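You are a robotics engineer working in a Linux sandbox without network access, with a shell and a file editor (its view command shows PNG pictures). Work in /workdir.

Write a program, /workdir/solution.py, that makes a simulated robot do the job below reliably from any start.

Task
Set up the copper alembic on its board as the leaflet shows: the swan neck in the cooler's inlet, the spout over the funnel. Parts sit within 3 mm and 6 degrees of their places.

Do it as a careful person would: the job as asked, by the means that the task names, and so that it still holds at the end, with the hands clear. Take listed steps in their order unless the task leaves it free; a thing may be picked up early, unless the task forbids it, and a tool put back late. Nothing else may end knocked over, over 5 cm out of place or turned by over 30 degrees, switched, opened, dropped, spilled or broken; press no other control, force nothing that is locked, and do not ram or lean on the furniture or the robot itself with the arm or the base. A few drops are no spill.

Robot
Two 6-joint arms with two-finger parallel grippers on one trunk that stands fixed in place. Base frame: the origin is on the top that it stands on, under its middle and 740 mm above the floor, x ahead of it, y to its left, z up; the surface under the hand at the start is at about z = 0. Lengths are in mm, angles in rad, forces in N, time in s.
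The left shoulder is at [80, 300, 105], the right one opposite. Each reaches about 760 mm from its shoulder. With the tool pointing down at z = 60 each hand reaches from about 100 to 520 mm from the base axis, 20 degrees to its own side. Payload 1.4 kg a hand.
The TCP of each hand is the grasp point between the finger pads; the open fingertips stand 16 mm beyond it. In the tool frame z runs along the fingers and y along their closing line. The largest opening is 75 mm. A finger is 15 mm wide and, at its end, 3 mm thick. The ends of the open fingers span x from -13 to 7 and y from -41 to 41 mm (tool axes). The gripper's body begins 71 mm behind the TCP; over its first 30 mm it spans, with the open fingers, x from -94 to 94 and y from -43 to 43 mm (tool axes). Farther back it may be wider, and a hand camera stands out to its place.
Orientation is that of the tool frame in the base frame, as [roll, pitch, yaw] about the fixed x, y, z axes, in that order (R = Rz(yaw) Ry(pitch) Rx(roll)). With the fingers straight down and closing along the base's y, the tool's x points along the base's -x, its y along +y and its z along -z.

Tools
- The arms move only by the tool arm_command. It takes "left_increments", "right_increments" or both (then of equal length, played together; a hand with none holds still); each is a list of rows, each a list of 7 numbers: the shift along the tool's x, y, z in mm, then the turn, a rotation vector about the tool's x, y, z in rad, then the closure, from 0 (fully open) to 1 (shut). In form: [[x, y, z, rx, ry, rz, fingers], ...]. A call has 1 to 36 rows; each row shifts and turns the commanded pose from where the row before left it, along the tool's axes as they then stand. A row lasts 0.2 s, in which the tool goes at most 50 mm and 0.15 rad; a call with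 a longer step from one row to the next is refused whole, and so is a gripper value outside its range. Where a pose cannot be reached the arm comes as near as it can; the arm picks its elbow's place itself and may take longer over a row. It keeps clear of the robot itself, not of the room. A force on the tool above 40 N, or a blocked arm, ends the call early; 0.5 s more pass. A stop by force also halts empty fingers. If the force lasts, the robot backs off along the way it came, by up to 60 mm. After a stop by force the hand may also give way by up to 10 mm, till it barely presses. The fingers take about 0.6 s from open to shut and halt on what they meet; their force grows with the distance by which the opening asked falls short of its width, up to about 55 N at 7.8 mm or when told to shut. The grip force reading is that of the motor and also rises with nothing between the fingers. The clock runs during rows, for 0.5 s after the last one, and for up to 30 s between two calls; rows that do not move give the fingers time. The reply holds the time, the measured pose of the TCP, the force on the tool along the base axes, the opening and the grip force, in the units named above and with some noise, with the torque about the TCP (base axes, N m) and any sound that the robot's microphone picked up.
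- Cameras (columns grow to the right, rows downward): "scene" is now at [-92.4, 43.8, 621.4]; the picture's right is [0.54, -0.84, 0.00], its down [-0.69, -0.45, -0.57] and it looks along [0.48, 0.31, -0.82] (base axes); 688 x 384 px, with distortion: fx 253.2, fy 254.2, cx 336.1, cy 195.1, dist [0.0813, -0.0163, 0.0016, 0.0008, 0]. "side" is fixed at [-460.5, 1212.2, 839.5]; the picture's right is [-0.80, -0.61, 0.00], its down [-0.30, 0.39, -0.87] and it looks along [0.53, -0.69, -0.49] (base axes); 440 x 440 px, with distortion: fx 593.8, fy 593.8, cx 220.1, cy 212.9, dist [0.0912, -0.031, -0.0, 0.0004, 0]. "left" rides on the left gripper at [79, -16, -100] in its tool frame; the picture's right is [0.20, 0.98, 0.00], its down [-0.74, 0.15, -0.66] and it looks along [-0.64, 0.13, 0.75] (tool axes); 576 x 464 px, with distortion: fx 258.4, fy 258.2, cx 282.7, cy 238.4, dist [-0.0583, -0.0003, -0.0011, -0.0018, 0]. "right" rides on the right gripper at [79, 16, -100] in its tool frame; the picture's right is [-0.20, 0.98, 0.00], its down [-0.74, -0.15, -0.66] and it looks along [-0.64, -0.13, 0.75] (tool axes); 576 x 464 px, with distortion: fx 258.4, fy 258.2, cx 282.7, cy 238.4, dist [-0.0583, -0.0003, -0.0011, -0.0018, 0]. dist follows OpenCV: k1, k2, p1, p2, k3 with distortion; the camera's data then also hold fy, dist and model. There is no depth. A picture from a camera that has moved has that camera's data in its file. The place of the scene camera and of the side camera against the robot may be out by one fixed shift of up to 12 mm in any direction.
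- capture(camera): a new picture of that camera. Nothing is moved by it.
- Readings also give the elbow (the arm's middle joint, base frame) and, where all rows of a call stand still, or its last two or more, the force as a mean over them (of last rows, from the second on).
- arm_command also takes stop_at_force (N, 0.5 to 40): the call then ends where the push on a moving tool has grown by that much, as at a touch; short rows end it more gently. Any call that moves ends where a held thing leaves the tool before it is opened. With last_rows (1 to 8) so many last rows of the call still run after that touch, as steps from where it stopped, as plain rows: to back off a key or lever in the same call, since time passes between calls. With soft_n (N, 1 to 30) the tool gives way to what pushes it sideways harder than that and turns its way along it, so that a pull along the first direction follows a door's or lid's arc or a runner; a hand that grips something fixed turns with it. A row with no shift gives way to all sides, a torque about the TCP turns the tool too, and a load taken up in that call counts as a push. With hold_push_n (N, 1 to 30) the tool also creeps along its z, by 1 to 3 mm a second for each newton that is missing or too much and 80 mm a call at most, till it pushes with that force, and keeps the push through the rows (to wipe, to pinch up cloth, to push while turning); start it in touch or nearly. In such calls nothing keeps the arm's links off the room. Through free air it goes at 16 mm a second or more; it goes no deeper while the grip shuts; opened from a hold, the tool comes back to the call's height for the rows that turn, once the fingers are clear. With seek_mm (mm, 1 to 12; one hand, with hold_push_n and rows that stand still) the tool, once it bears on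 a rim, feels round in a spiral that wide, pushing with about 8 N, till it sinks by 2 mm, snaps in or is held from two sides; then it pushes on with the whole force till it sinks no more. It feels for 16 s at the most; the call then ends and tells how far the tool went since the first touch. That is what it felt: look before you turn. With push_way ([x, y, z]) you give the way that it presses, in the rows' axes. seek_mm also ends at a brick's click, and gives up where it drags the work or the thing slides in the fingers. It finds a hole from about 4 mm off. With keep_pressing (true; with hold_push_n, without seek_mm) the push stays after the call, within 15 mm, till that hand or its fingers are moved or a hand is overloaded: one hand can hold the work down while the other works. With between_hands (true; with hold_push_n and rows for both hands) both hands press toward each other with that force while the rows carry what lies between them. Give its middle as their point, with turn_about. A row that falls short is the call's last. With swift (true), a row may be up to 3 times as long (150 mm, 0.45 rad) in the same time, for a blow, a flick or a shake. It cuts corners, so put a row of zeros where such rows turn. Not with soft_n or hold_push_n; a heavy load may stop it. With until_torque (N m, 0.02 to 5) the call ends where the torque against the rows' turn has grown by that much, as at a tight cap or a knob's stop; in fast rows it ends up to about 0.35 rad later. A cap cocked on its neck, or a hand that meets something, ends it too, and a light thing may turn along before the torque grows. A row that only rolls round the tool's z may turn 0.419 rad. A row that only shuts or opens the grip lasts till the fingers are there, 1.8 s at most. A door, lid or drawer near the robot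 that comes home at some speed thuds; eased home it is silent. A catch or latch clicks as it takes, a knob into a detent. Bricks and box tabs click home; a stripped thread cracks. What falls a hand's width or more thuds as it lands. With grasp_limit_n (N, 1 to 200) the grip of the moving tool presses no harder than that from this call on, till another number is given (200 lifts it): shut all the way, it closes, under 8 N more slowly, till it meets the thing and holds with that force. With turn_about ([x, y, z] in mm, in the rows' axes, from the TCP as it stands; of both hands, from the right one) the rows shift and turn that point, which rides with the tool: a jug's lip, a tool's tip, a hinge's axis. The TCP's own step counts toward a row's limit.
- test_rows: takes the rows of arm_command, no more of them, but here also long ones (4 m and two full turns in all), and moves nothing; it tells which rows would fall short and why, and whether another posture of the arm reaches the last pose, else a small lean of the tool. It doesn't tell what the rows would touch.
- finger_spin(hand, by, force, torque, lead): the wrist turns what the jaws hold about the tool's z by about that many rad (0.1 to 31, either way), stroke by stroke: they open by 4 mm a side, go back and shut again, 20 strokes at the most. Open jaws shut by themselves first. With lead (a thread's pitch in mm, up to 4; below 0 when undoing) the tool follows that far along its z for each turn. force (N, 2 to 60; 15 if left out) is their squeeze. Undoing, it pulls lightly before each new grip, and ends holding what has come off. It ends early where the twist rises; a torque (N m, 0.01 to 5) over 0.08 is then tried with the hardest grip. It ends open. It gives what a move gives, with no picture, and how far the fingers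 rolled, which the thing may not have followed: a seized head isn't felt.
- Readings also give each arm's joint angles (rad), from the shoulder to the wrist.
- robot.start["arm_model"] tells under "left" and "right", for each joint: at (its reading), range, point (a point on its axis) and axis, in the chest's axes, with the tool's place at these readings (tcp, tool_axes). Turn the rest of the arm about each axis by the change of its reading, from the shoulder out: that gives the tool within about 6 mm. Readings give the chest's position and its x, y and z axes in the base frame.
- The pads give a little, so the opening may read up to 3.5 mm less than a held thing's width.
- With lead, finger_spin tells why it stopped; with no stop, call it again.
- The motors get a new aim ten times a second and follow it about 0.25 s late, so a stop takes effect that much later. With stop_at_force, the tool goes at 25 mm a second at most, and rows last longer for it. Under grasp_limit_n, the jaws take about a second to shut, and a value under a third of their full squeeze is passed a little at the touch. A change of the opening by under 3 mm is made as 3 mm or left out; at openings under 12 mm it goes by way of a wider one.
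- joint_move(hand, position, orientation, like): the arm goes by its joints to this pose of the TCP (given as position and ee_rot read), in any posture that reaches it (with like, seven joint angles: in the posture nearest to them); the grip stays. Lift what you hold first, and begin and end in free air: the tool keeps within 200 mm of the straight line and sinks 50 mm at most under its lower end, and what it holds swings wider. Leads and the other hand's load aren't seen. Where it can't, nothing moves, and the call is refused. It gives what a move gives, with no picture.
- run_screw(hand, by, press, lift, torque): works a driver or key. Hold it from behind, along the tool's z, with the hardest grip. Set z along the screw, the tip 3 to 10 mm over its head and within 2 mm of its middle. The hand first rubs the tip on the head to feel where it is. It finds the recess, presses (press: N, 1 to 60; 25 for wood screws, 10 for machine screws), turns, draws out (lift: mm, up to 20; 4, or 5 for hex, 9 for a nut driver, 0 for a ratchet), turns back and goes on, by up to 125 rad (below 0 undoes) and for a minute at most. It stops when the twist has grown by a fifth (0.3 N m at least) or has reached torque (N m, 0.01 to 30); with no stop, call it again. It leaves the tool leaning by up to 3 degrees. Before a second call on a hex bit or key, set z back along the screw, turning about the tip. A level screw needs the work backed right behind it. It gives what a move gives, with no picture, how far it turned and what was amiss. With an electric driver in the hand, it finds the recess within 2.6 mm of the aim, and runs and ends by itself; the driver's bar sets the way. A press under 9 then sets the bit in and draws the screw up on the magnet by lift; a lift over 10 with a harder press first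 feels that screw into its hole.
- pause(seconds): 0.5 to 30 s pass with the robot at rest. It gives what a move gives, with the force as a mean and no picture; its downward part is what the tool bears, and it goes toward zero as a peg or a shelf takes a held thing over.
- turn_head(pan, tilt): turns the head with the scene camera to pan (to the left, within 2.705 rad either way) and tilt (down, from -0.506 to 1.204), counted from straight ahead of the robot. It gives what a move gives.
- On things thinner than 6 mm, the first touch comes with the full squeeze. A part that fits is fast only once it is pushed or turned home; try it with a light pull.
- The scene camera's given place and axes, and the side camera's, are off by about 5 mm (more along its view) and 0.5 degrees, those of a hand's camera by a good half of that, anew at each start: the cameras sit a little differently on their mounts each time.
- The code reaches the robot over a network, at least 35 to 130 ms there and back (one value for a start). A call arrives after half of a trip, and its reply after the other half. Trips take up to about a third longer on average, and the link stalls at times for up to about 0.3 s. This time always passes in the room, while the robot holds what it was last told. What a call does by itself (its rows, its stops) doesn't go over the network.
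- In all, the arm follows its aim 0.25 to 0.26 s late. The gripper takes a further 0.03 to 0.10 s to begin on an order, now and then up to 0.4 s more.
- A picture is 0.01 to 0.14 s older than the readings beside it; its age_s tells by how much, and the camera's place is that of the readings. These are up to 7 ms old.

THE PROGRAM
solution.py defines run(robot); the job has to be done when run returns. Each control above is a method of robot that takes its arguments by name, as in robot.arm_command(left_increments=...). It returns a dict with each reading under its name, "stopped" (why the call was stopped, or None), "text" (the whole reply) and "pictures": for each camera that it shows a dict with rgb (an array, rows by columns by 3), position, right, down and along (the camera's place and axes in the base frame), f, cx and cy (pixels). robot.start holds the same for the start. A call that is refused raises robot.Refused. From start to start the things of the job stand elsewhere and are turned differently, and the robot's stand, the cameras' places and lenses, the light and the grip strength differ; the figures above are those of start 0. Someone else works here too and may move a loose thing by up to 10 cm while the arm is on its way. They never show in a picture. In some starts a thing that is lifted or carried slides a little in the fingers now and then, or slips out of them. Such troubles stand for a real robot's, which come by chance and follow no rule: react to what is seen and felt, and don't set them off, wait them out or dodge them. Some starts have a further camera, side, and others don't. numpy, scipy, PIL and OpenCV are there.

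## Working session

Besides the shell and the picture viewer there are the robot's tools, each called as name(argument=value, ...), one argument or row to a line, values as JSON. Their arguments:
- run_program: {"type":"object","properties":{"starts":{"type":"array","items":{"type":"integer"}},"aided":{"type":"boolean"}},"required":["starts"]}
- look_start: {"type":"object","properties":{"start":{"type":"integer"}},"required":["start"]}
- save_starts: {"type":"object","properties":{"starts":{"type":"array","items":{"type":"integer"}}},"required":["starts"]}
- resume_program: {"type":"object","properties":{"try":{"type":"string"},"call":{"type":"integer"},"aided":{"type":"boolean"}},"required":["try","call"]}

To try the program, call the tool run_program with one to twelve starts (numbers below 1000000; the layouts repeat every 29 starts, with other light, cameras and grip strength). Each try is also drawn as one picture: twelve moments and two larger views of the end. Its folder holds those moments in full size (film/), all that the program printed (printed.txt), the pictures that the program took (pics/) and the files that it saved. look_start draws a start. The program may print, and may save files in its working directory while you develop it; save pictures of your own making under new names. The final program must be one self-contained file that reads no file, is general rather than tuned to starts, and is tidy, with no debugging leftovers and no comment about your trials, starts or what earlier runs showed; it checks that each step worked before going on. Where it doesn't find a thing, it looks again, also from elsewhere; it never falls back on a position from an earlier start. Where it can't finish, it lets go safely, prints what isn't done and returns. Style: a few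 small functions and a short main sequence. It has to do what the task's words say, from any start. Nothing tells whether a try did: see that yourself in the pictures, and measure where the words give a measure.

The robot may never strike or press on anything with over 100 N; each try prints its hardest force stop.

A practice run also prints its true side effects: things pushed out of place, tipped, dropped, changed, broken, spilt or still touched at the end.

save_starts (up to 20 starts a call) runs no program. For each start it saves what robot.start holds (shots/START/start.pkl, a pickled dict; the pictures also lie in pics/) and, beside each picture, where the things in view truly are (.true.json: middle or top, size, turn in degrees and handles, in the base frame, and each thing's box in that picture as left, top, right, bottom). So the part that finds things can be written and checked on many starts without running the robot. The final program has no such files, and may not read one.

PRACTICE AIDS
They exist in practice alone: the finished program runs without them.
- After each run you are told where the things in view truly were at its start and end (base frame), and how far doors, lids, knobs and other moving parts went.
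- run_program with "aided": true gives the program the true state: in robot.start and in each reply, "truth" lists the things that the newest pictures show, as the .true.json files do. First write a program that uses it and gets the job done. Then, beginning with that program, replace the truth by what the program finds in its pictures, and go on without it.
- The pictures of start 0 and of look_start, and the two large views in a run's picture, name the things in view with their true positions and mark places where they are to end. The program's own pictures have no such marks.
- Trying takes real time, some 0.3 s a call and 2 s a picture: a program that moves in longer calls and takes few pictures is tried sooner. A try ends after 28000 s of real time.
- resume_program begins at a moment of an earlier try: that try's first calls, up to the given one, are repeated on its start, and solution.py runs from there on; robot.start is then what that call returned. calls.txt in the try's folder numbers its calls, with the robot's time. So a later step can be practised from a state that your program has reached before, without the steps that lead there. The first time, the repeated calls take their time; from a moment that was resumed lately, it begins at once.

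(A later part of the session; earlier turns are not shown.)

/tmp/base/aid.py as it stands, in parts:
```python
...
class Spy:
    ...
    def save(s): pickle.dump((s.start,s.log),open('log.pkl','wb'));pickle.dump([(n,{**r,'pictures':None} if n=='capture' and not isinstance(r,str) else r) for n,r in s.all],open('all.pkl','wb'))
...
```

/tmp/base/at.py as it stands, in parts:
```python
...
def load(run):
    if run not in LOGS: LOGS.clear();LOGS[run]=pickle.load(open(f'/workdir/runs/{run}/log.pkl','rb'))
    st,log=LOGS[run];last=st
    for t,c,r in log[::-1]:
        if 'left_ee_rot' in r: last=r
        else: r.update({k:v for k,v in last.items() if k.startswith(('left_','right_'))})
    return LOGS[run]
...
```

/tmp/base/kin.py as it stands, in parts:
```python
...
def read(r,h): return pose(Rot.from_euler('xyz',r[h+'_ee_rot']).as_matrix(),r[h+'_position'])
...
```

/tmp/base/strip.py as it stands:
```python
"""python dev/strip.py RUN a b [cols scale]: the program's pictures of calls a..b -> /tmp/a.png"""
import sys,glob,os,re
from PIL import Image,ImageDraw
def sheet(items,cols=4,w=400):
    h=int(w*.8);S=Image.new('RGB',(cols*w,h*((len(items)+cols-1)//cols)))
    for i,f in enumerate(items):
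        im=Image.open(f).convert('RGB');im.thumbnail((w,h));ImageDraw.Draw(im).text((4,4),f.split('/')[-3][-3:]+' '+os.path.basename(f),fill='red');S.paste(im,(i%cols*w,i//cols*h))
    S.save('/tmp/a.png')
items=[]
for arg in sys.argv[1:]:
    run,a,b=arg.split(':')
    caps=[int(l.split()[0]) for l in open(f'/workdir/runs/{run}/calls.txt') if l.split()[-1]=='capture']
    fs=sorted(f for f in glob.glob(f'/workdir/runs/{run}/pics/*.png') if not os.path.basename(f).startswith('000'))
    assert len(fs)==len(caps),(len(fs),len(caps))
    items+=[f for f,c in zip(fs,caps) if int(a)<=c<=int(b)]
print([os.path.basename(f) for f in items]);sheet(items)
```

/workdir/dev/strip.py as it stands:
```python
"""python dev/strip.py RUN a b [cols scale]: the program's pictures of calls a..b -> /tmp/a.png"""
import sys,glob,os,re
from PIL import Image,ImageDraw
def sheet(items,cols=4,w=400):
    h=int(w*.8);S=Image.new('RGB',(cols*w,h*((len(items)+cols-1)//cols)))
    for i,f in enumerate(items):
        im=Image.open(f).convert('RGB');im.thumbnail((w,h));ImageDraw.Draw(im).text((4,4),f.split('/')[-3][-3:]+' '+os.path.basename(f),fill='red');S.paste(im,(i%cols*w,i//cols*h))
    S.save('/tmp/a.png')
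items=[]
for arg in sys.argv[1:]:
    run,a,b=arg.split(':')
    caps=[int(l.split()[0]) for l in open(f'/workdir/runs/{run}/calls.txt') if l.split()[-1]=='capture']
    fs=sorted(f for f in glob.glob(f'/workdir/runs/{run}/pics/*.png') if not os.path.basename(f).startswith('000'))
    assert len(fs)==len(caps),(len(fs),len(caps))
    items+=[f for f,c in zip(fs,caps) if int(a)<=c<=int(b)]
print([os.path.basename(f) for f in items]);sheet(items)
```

View /workdir/runs/048_start275/film.png

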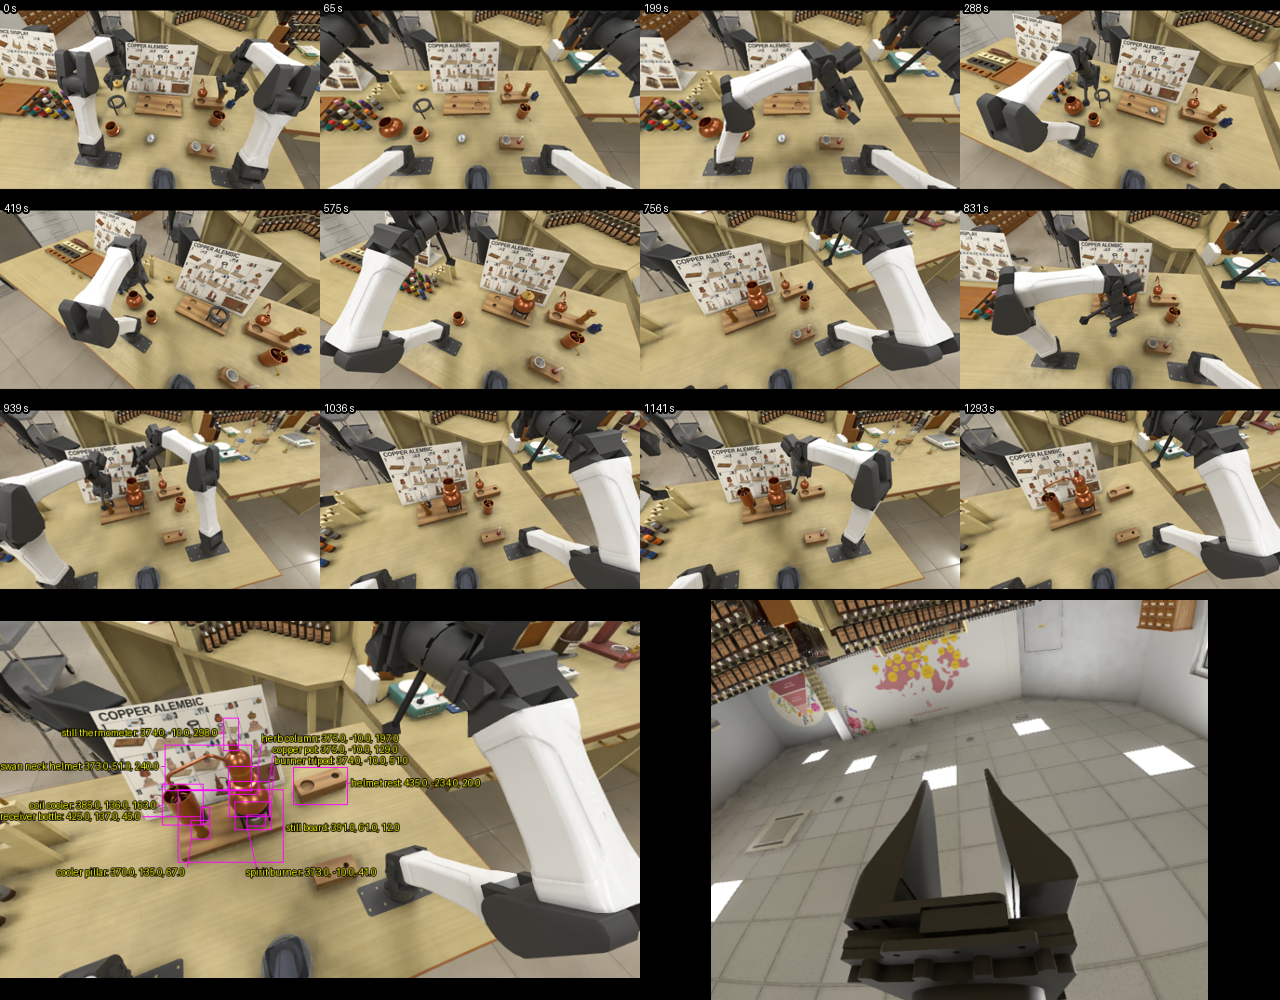

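```bash
cd /workdir; cat > /tmp/ev.py <<'E'
import sys
for run in sys.argv[1:]:
    L=[l.split() for l in open(f'/workdir/runs/{run}/calls.txt')]
    n=[l[-1] for l in L]
    ev=[(L[i][0],L[i][1]) for i in range(len(n)-5) if n[i:i+6]==['turn_head','capture']*3]
    print(run,ev)
E
python /tmp/ev.py 047_start265 047_start266 047_start268 047_start269 047_start270 048_start271 048_start272 048_start273 048_start274 048_start275; ls runs/047_start265/film; grep -n "left the tool" runs/04[78]*/printed.txt
```

```text
047_start265 [('4', '11.8')]
047_start266 [('3', '10.5')]
047_start268 [('3', '10.6'), ('39', '173.9')]
047_start269 [('3', '10.0')]
047_start270 [('3', '10.6')]
048_start271 [('5', '15.5'), ('292', '673.5'), ('294', '675.5')]
048_start272 [('4', '14.0'), ('169', '462.3'), ('171', '464.2')]
048_start273 [('3', '10.1'), ('534', '1051.2')]
048_start274 [('3', '10.5')]
048_start275 [('3', '10.2')]
00_0s.png
01_61s.png
02_153s.png
03_297s.png
04_431s.png
05_580s.png
06_772s.png
07_851s.png
08_993s.png
09_1134s.png
10_1222s.png
11_1375s.png
```

```bash
cd /workdir; python dev/strip.py 047_start268:28:46 048_start271:280:299 ; cp /tmp/a.png /tmp/e1.png; python dev/strip.py 048_start272:158:176 048_start273:522:541; cp /tmp/a.png /tmp/e2.png
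```

```text
['039_scene.png', '044_scene.png', '046_left.png', '048_left.png', '053_scene.png', '055_scene.png', '057_scene.png', '059_right.png', '309_scene.png', '313_scene.png', '315_right.png', '317_right.png', '320_scene.png', '322_scene.png', '324_scene.png', '326_scene.png']
['181_scene.png', '185_scene.png', '187_right.png', '189_right.png', '192_scene.png', '194_scene.png', '196_scene.png', '198_scene.png', '553_right.png', '554_left.png', '560_right.png', '561_left.png', '565_scene.png', '567_scene.png', '569_scene.png', '571_right.png']
```

View /tmp/e1.png

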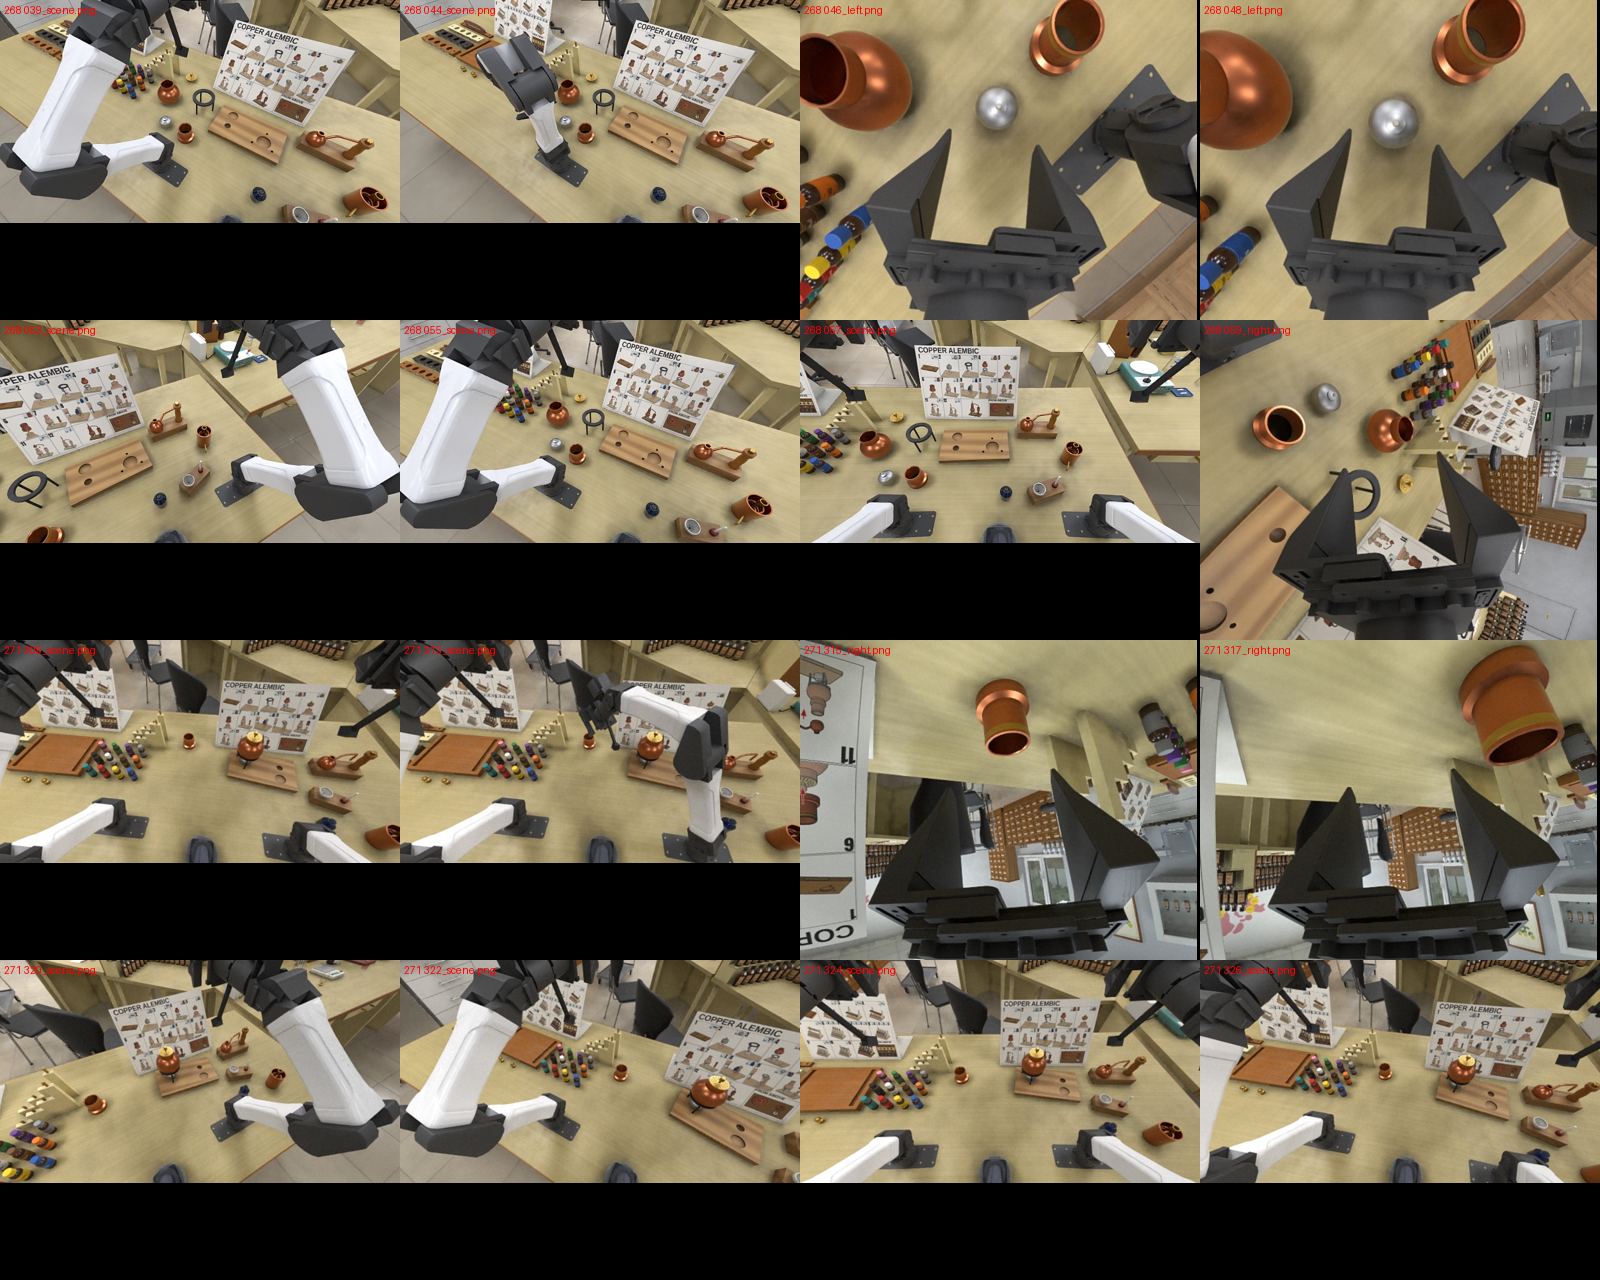

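View /tmp/e2.png

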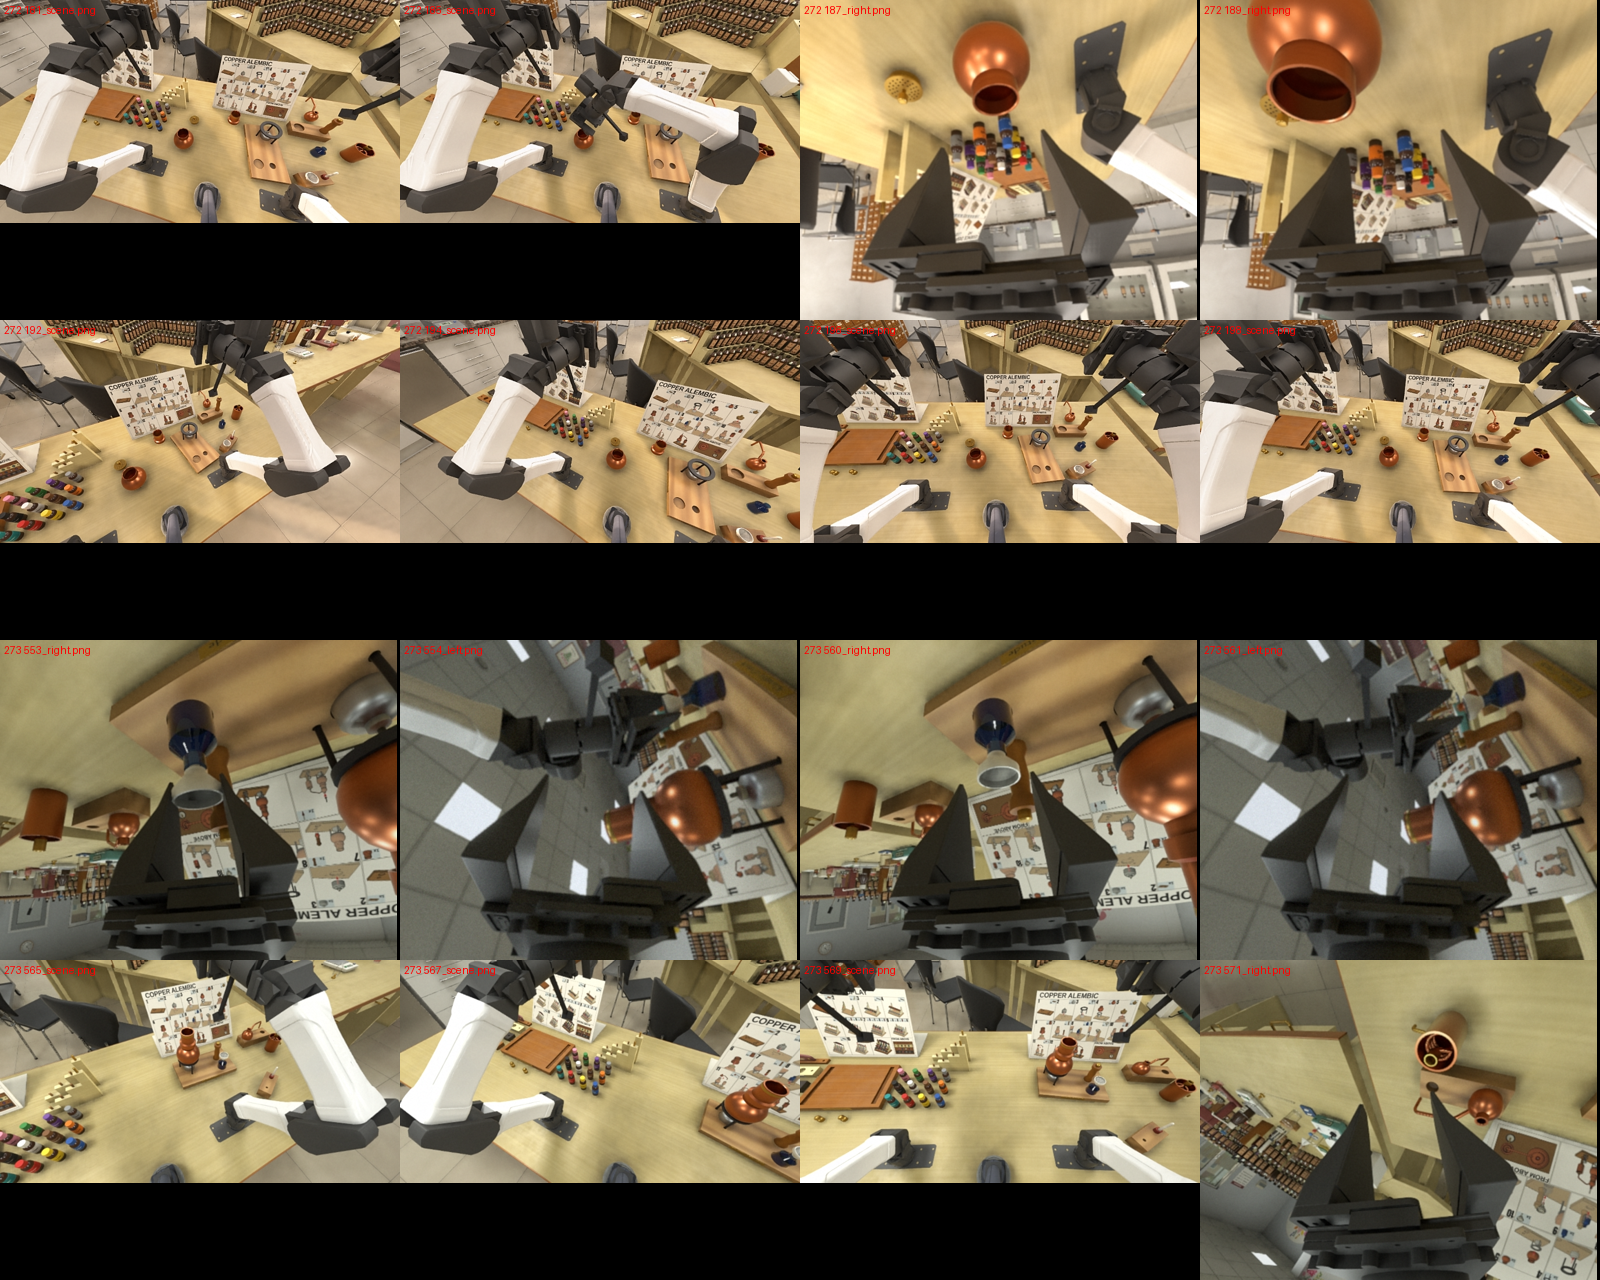

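```bash
cd /workdir; cat > /tmp/pr.py <<'E'
import json,glob,os,numpy as np,cv2
from PIL import Image,ImageDraw
def cam(f):
    d=json.load(open(f[:-4]+'.json'));return d
def proj(d,p):
    R=np.array([d['right'],d['down'],d['along']]);c=R@(np.array(p,float)-d['position'])
    K=np.array([[d.get('fx',d.get('f')),0,d['cx']],[0,d.get('fy',d.get('f')),d['cy']],[0,0,1.]])
    return cv2.projectPoints(c[None],np.zeros(3),np.zeros(3),K,np.array(d.get('dist',[0]*5),float))[0].ravel(),c[2]
def crop(f,p,r=60):
    d=cam(f);(u,v),z=proj(d,p);im=Image.open(f).convert('RGB').crop((int(u-r),int(v-r),int(u+r),int(v+r))).resize((300,300),Image.LANCZOS)
    D=ImageDraw.Draw(im);D.line((140,150,160,150),fill='lime');D.line((150,140,150,160),fill='lime');D.text((3,3),f.split('/')[-3][-3:]+' '+os.path.basename(f),fill='red');return im
rows=[]
r='/workdir/runs/047_start268/pics/'
rows.append([crop(r+n+'_scene.png',(205,392,26),45) for n in ('039','044','055','057')])
r='/workdir/runs/048_start273/pics/'
fs=[f for f in sorted(glob.glob(r+'*_scene.png')) if not f.split('/')[-1].startswith('000')]
ok=[f for f in fs if (lambda a:a[1]>0 and 30<a[0][0]<660 and 20<a[0][1]<364)(proj(cam(f),(294,-717,50)))]
before=[f for f in ok if int(os.path.basename(f)[:3])<565]
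print([os.path.basename(f) for f in ok])
rows.append([crop(f,(294,-717,50),45) for f in [before[0],before[-1],r+'565_scene.png',r+'569_scene.png']])
S=Image.new('RGB',(1200,600))
for j,row in enumerate(rows):
    for i,im in enumerate(row):S.paste(im,(300*i,300*j))
S.save('/tmp/e1.png')
E
ls runs/047_start268/pics | head -8; python /tmp/pr.py
```

```text
000_left.json
000_left.png
000_right.json
000_right.png
000_scene.json
000_scene.png
000_side.json
000_side.png
['005_scene.png', '009_scene.png', '072_scene.png', '076_scene.png', '134_scene.png', '138_scene.png', '380_scene.png', '384_scene.png', '457_scene.png', '461_scene.png', '510_scene.png', '514_scene.png', '565_scene.png', '569_scene.png', '584_scene.png', '588_scene.png', '623_scene.png', '628_scene.png', '693_scene.png', '697_scene.png', '751_scene.png', '755_scene.png']
```

View /tmp/e1.png

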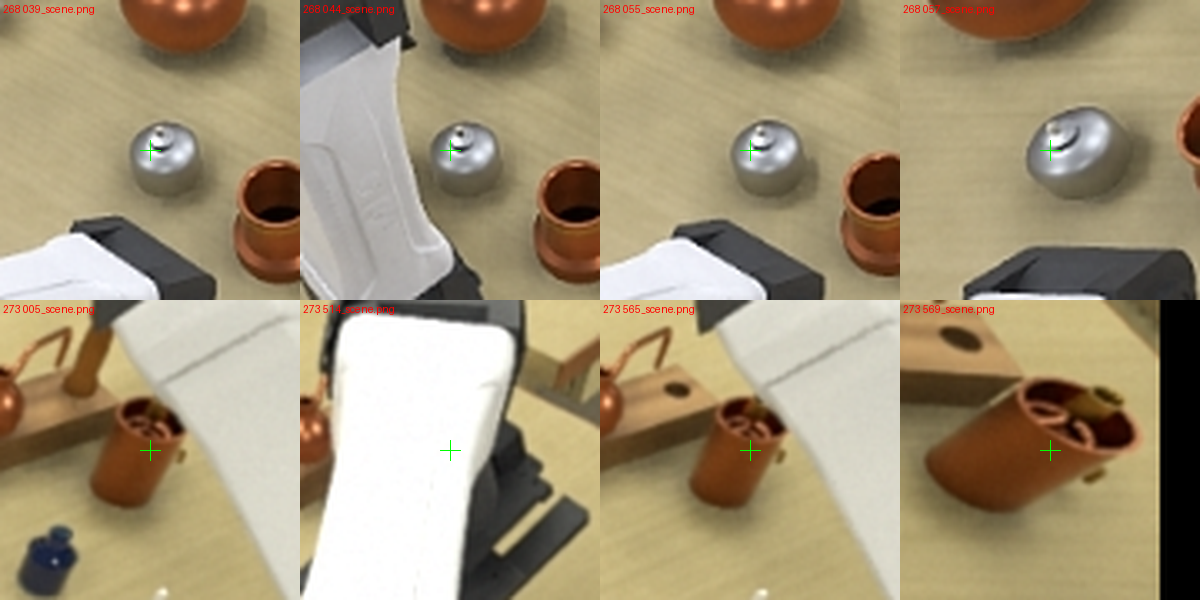

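```bash
cd /workdir; sed -n 28,42p runs/047_start268/calls.txt | tr '\n' ';'; echo; cat > /tmp/pr2.py <<'E'
exec(open('/tmp/pr.py').read().split('rows=[]')[0])
S=Image.new('RGB',(1500,1200))
for j,(run,p) in enumerate([('047_start265',(370,-305,180)),('047_start266',(349,165,180)),('048_start272',(337,-233,180)),('048_start275',(375,-10,180))]):
    fs=[f for f in sorted(glob.glob(f'/workdir/runs/{run}/pics/*_scene.png')) if not f.split('/')[-1].startswith('000')]
    ok=[f for f in fs if (lambda a:a[1]>0 and 30<a[0][0]<660 and 20<a[0][1]<364)(proj(cam(f),p))]
    n=[int(os.path.basename(f)[:3]) for f in ok];print(run,n)
    sel=[f for f,k in zip(ok,n) if 230<k<520]
    sel=[sel[i] for i in np.linspace(0,len(sel)-1,5).round().astype(int)]
    for i,f in enumerate(sel):S.paste(crop(f,p,40),(300*i,300*j))
S.save('/tmp/e2.png')
E
python /tmp/pr2.py
```

```text
28 147.4 s capture;29 151.6 s arm_command;30 158.7 s arm_command;31 159.8 s turn_head;32 159.9 s capture;33 160.4 s test_rows;34 160.5 s capture;35 162.8 s arm_command;36 162.9 s capture;37 165.5 s arm_command;38 172.1 s arm_command;39 173.9 s turn_head;40 174.0 s capture;41 175.9 s turn_head;42 176.0 s capture;
047_start265 [6, 8, 10, 59, 63, 111, 115, 197, 201, 245, 249, 310, 314, 366, 370, 431, 437, 502, 506, 571, 576, 652, 656, 706, 710, 762, 767, 840, 844]
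047_start266 [5, 7, 9, 56, 60, 97, 101, 158, 162, 215, 219, 273, 277, 337, 341, 390, 394, 449, 453, 506, 510, 580, 584, 645, 650]
048_start272 [6, 8, 10, 54, 58, 113, 117, 181, 185, 192, 194, 196, 198, 202, 263, 267, 317, 321, 363, 367, 417, 421, 478, 482, 529, 533, 580, 585, 638, 642, 690, 695]
048_start275 [5, 7, 9, 52, 56, 113, 117, 205, 209, 274, 278, 342, 348, 407, 411, 497, 501, 545, 549, 594, 598, 655, 659, 709, 714, 767, 771, 842, 847]
```

View /tmp/e2.png

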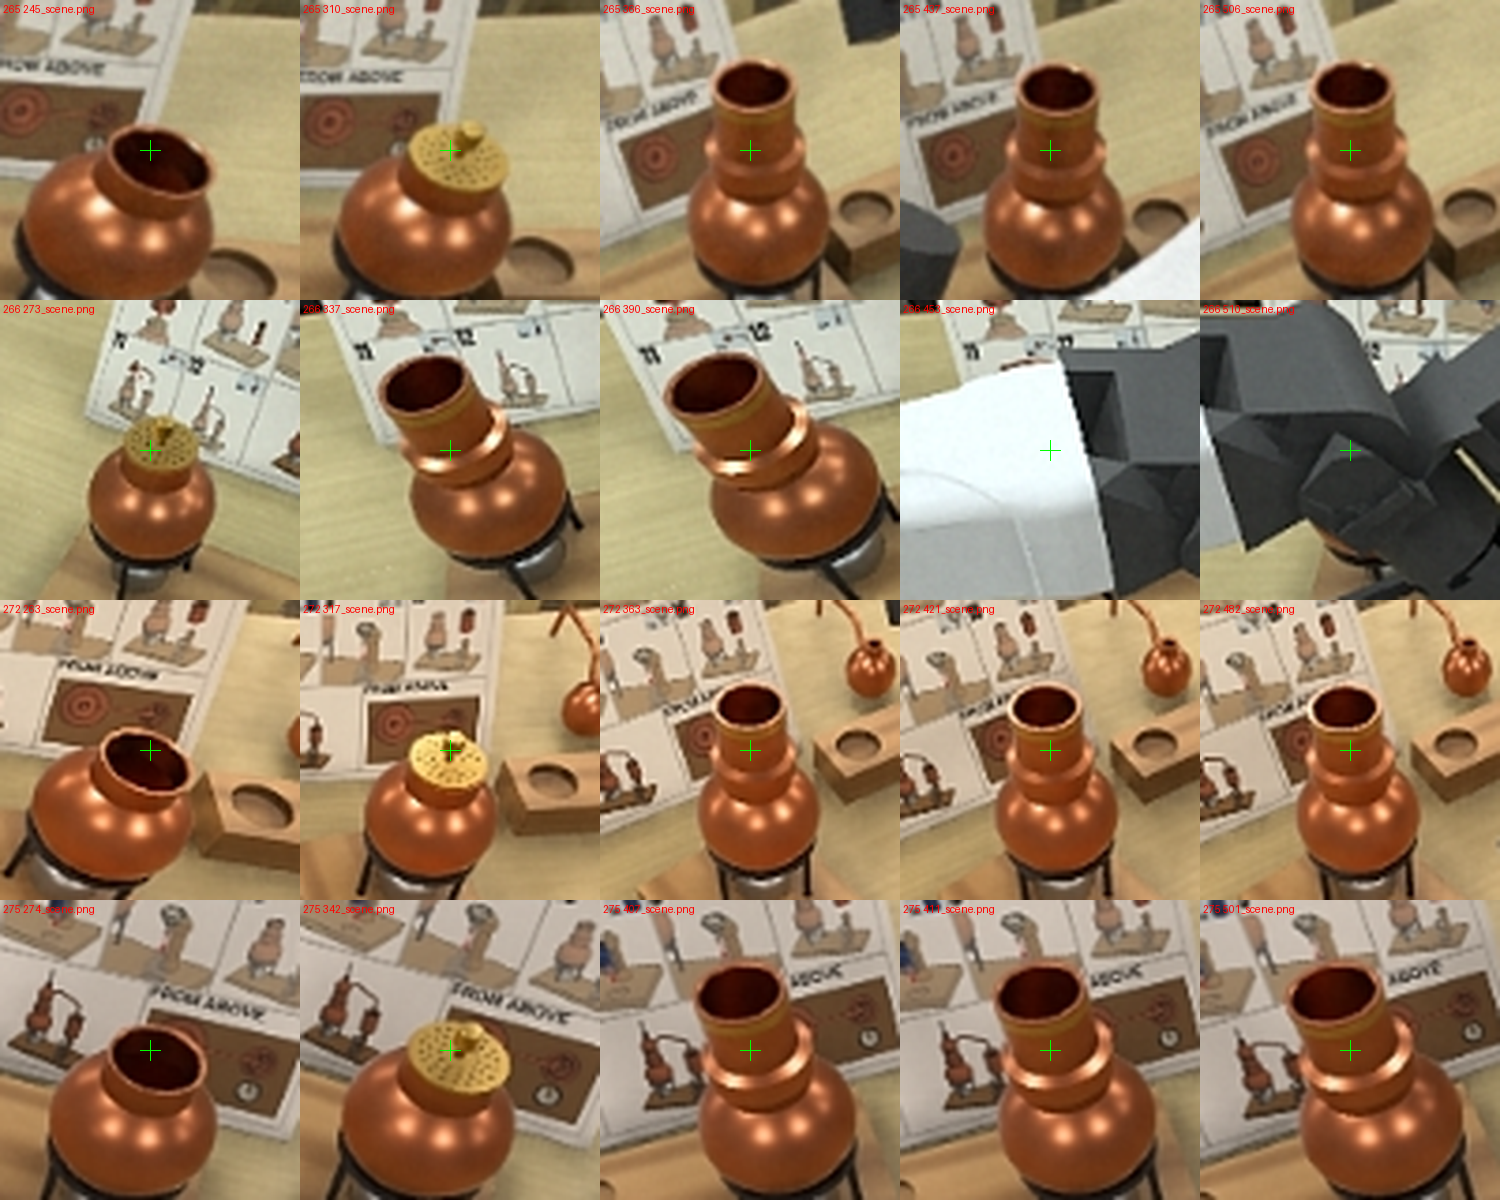

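```bash
cd /workdir
grep -nE "open\(|pickle|truth|\.json|/workdir|imwrite|\.save\(|np\.load|TODO|debug|aided" solution.py; echo ---; grep -nE "^(import|from) " solution.py; echo ---; grep -n "print(" solution.py; echo ---; grep -n "#" solution.py | cut -c1-190; echo ---; grep -niE "trial|\btr(y|ies)\b[^:]|\brun [0-9]|start [0-9]|layout" solution.py; python - <<'E'
import ast,re
s=open('/workdir/solution.py').read();t=ast.parse(s)
names=[n.name for n in ast.walk(t) if isinstance(n,(ast.FunctionDef,ast.ClassDef))]+[x.id for n in t.body if isinstance(n,ast.Assign) for a in n.targets for x in ast.walk(a) if isinstance(x,ast.Name)]+[a.asname or a.name for n in t.body if isinstance(n,(ast.Import,ast.ImportFrom)) for a in n.names]
print('unused:',[n for n in names if len(re.findall(r'\b'+n+r'\b',s))<2 and not n.startswith('__')])
print('longest functions:',sorted(((n.end_lineno-n.lineno+1,n.name) for n in ast.walk(t) if isinstance(n,ast.FunctionDef)),reverse=True)[:5])
E
cmp solution.py runs/047_start265/solution.py && echo identical
```

```text
---
7:from contextlib import contextmanager, suppress
8:from dataclasses import dataclass, field, replace
9:from functools import cache, cached_property
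10:from itertools import islice, product
12:import cv2
13:import numpy as np
14:from scipy.linalg import block_diag
15:from scipy.ndimage import map_coordinates, minimum_filter
16:from scipy.spatial import ConvexHull
17:from scipy.spatial.transform import Rotation
---
2099:        print(f'{thing.name}: {trouble}')
2117:        print('The alembic is set up.')
2119:        print(f'Stopped: {trouble}. Not in place:', ', '.join(thing.name for thing in parts_left(bench)))
---
26:# ---------------------------------------------------------------- poses
95:# ---------------------------------------------------------------- shapes
96:# A shape gives the signed distance of points from it, points on its skin, sets of points whose convex hulls
97:# cover it, and the edges that an eye sees on it. Its tone names the colours that it may show; a shape of the
98:# table's tone is only an obstacle.
297:# ---------------------------------------------------------------- the things of the job
307:    roll: float = 0.                # the closing line's angle to the level
314:    symmetry: int = 1               # how many turns about the upright look the same; 0 if it is round
315:    support: str = None             # the thing on which it is to sit,
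316:    seat: tuple = None              # where on that,
317:    depth: float = 0.               # and how deep it enters there
320:    holds: tuple = ()               # further grips for when it has fallen over
321:    stances: tuple = (shift(),)     # the poses in which it can rest on the table
322:    feet: tuple = ((0, 0, 0),)      # the points that have to meet their places
323:    home: tuple = None              # the rest in which it is kept, and its pose there
324:    facing: bool = False            # whether it always faces the robot
325:    stray: float = 600.             # how far to the side of the board it is looked for
326:    twins: int = 1                  # how many turns only its details tell apart
327:    blind: tuple = ()               # directions from which its turn does not show
328:    mirrors: bool = False           # whether it mirrors the table, so that its edges are faint
421:# ---------------------------------------------------------------- the robot's build
538:# The room round the feet and round an upper arm into which the robot lets no hand.
544:# ---------------------------------------------------------------- fitting shapes to the edges in a picture
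728:# ---------------------------------------------------------------- telling things by their colours
730:# Red and blue against green, and brightness, as logarithms relative to the table top: (mean, spread).
781:# ---------------------------------------------------------------- one estimate of the arms' errors and all poses
916:# ---------------------------------------------------------------- moving an arm
1143:# ---------------------------------------------------------------- what is known of the things, and looking at them
1362:# ---------------------------------------------------------------- finding a thing by its colours and its edges
1541:# ---------------------------------------------------------------- choosing a grasp
1719:# ---------------------------------------------------------------- taking a part and setting it down
1893:    for _ in range(2):      # the joints' friction alone may cause the first stop
1909:# ---------------------------------------------------------------- the job
---
648:    tries = RANDOM.normal(size=(3000 if spans[0] > 4 else 600, count)) * 1.3
649:    tries[0], blur = 0, np.clip(spans[0] / 4, 1, 4)
651:        moved = pixels + (tries.astype('f4') @ moves).reshape(len(tries), -1, 2)
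652:        scores = picture.agreement(moved, normals, round(2 * blur) / 2) * np.exp(-.02 * norm(tries) ** 2)
653:        best, rest = [], tries[np.argsort(-scores)[:400]]
659:        tries, blur = (best + jitter).reshape(-1, count), max(1, .7 * blur)
unused: []
longest functions: [(33, 'plan_carry'), (26, 'meetings'), (24, 'view'), (22, 'route'), (21, 'search')]
identical
```

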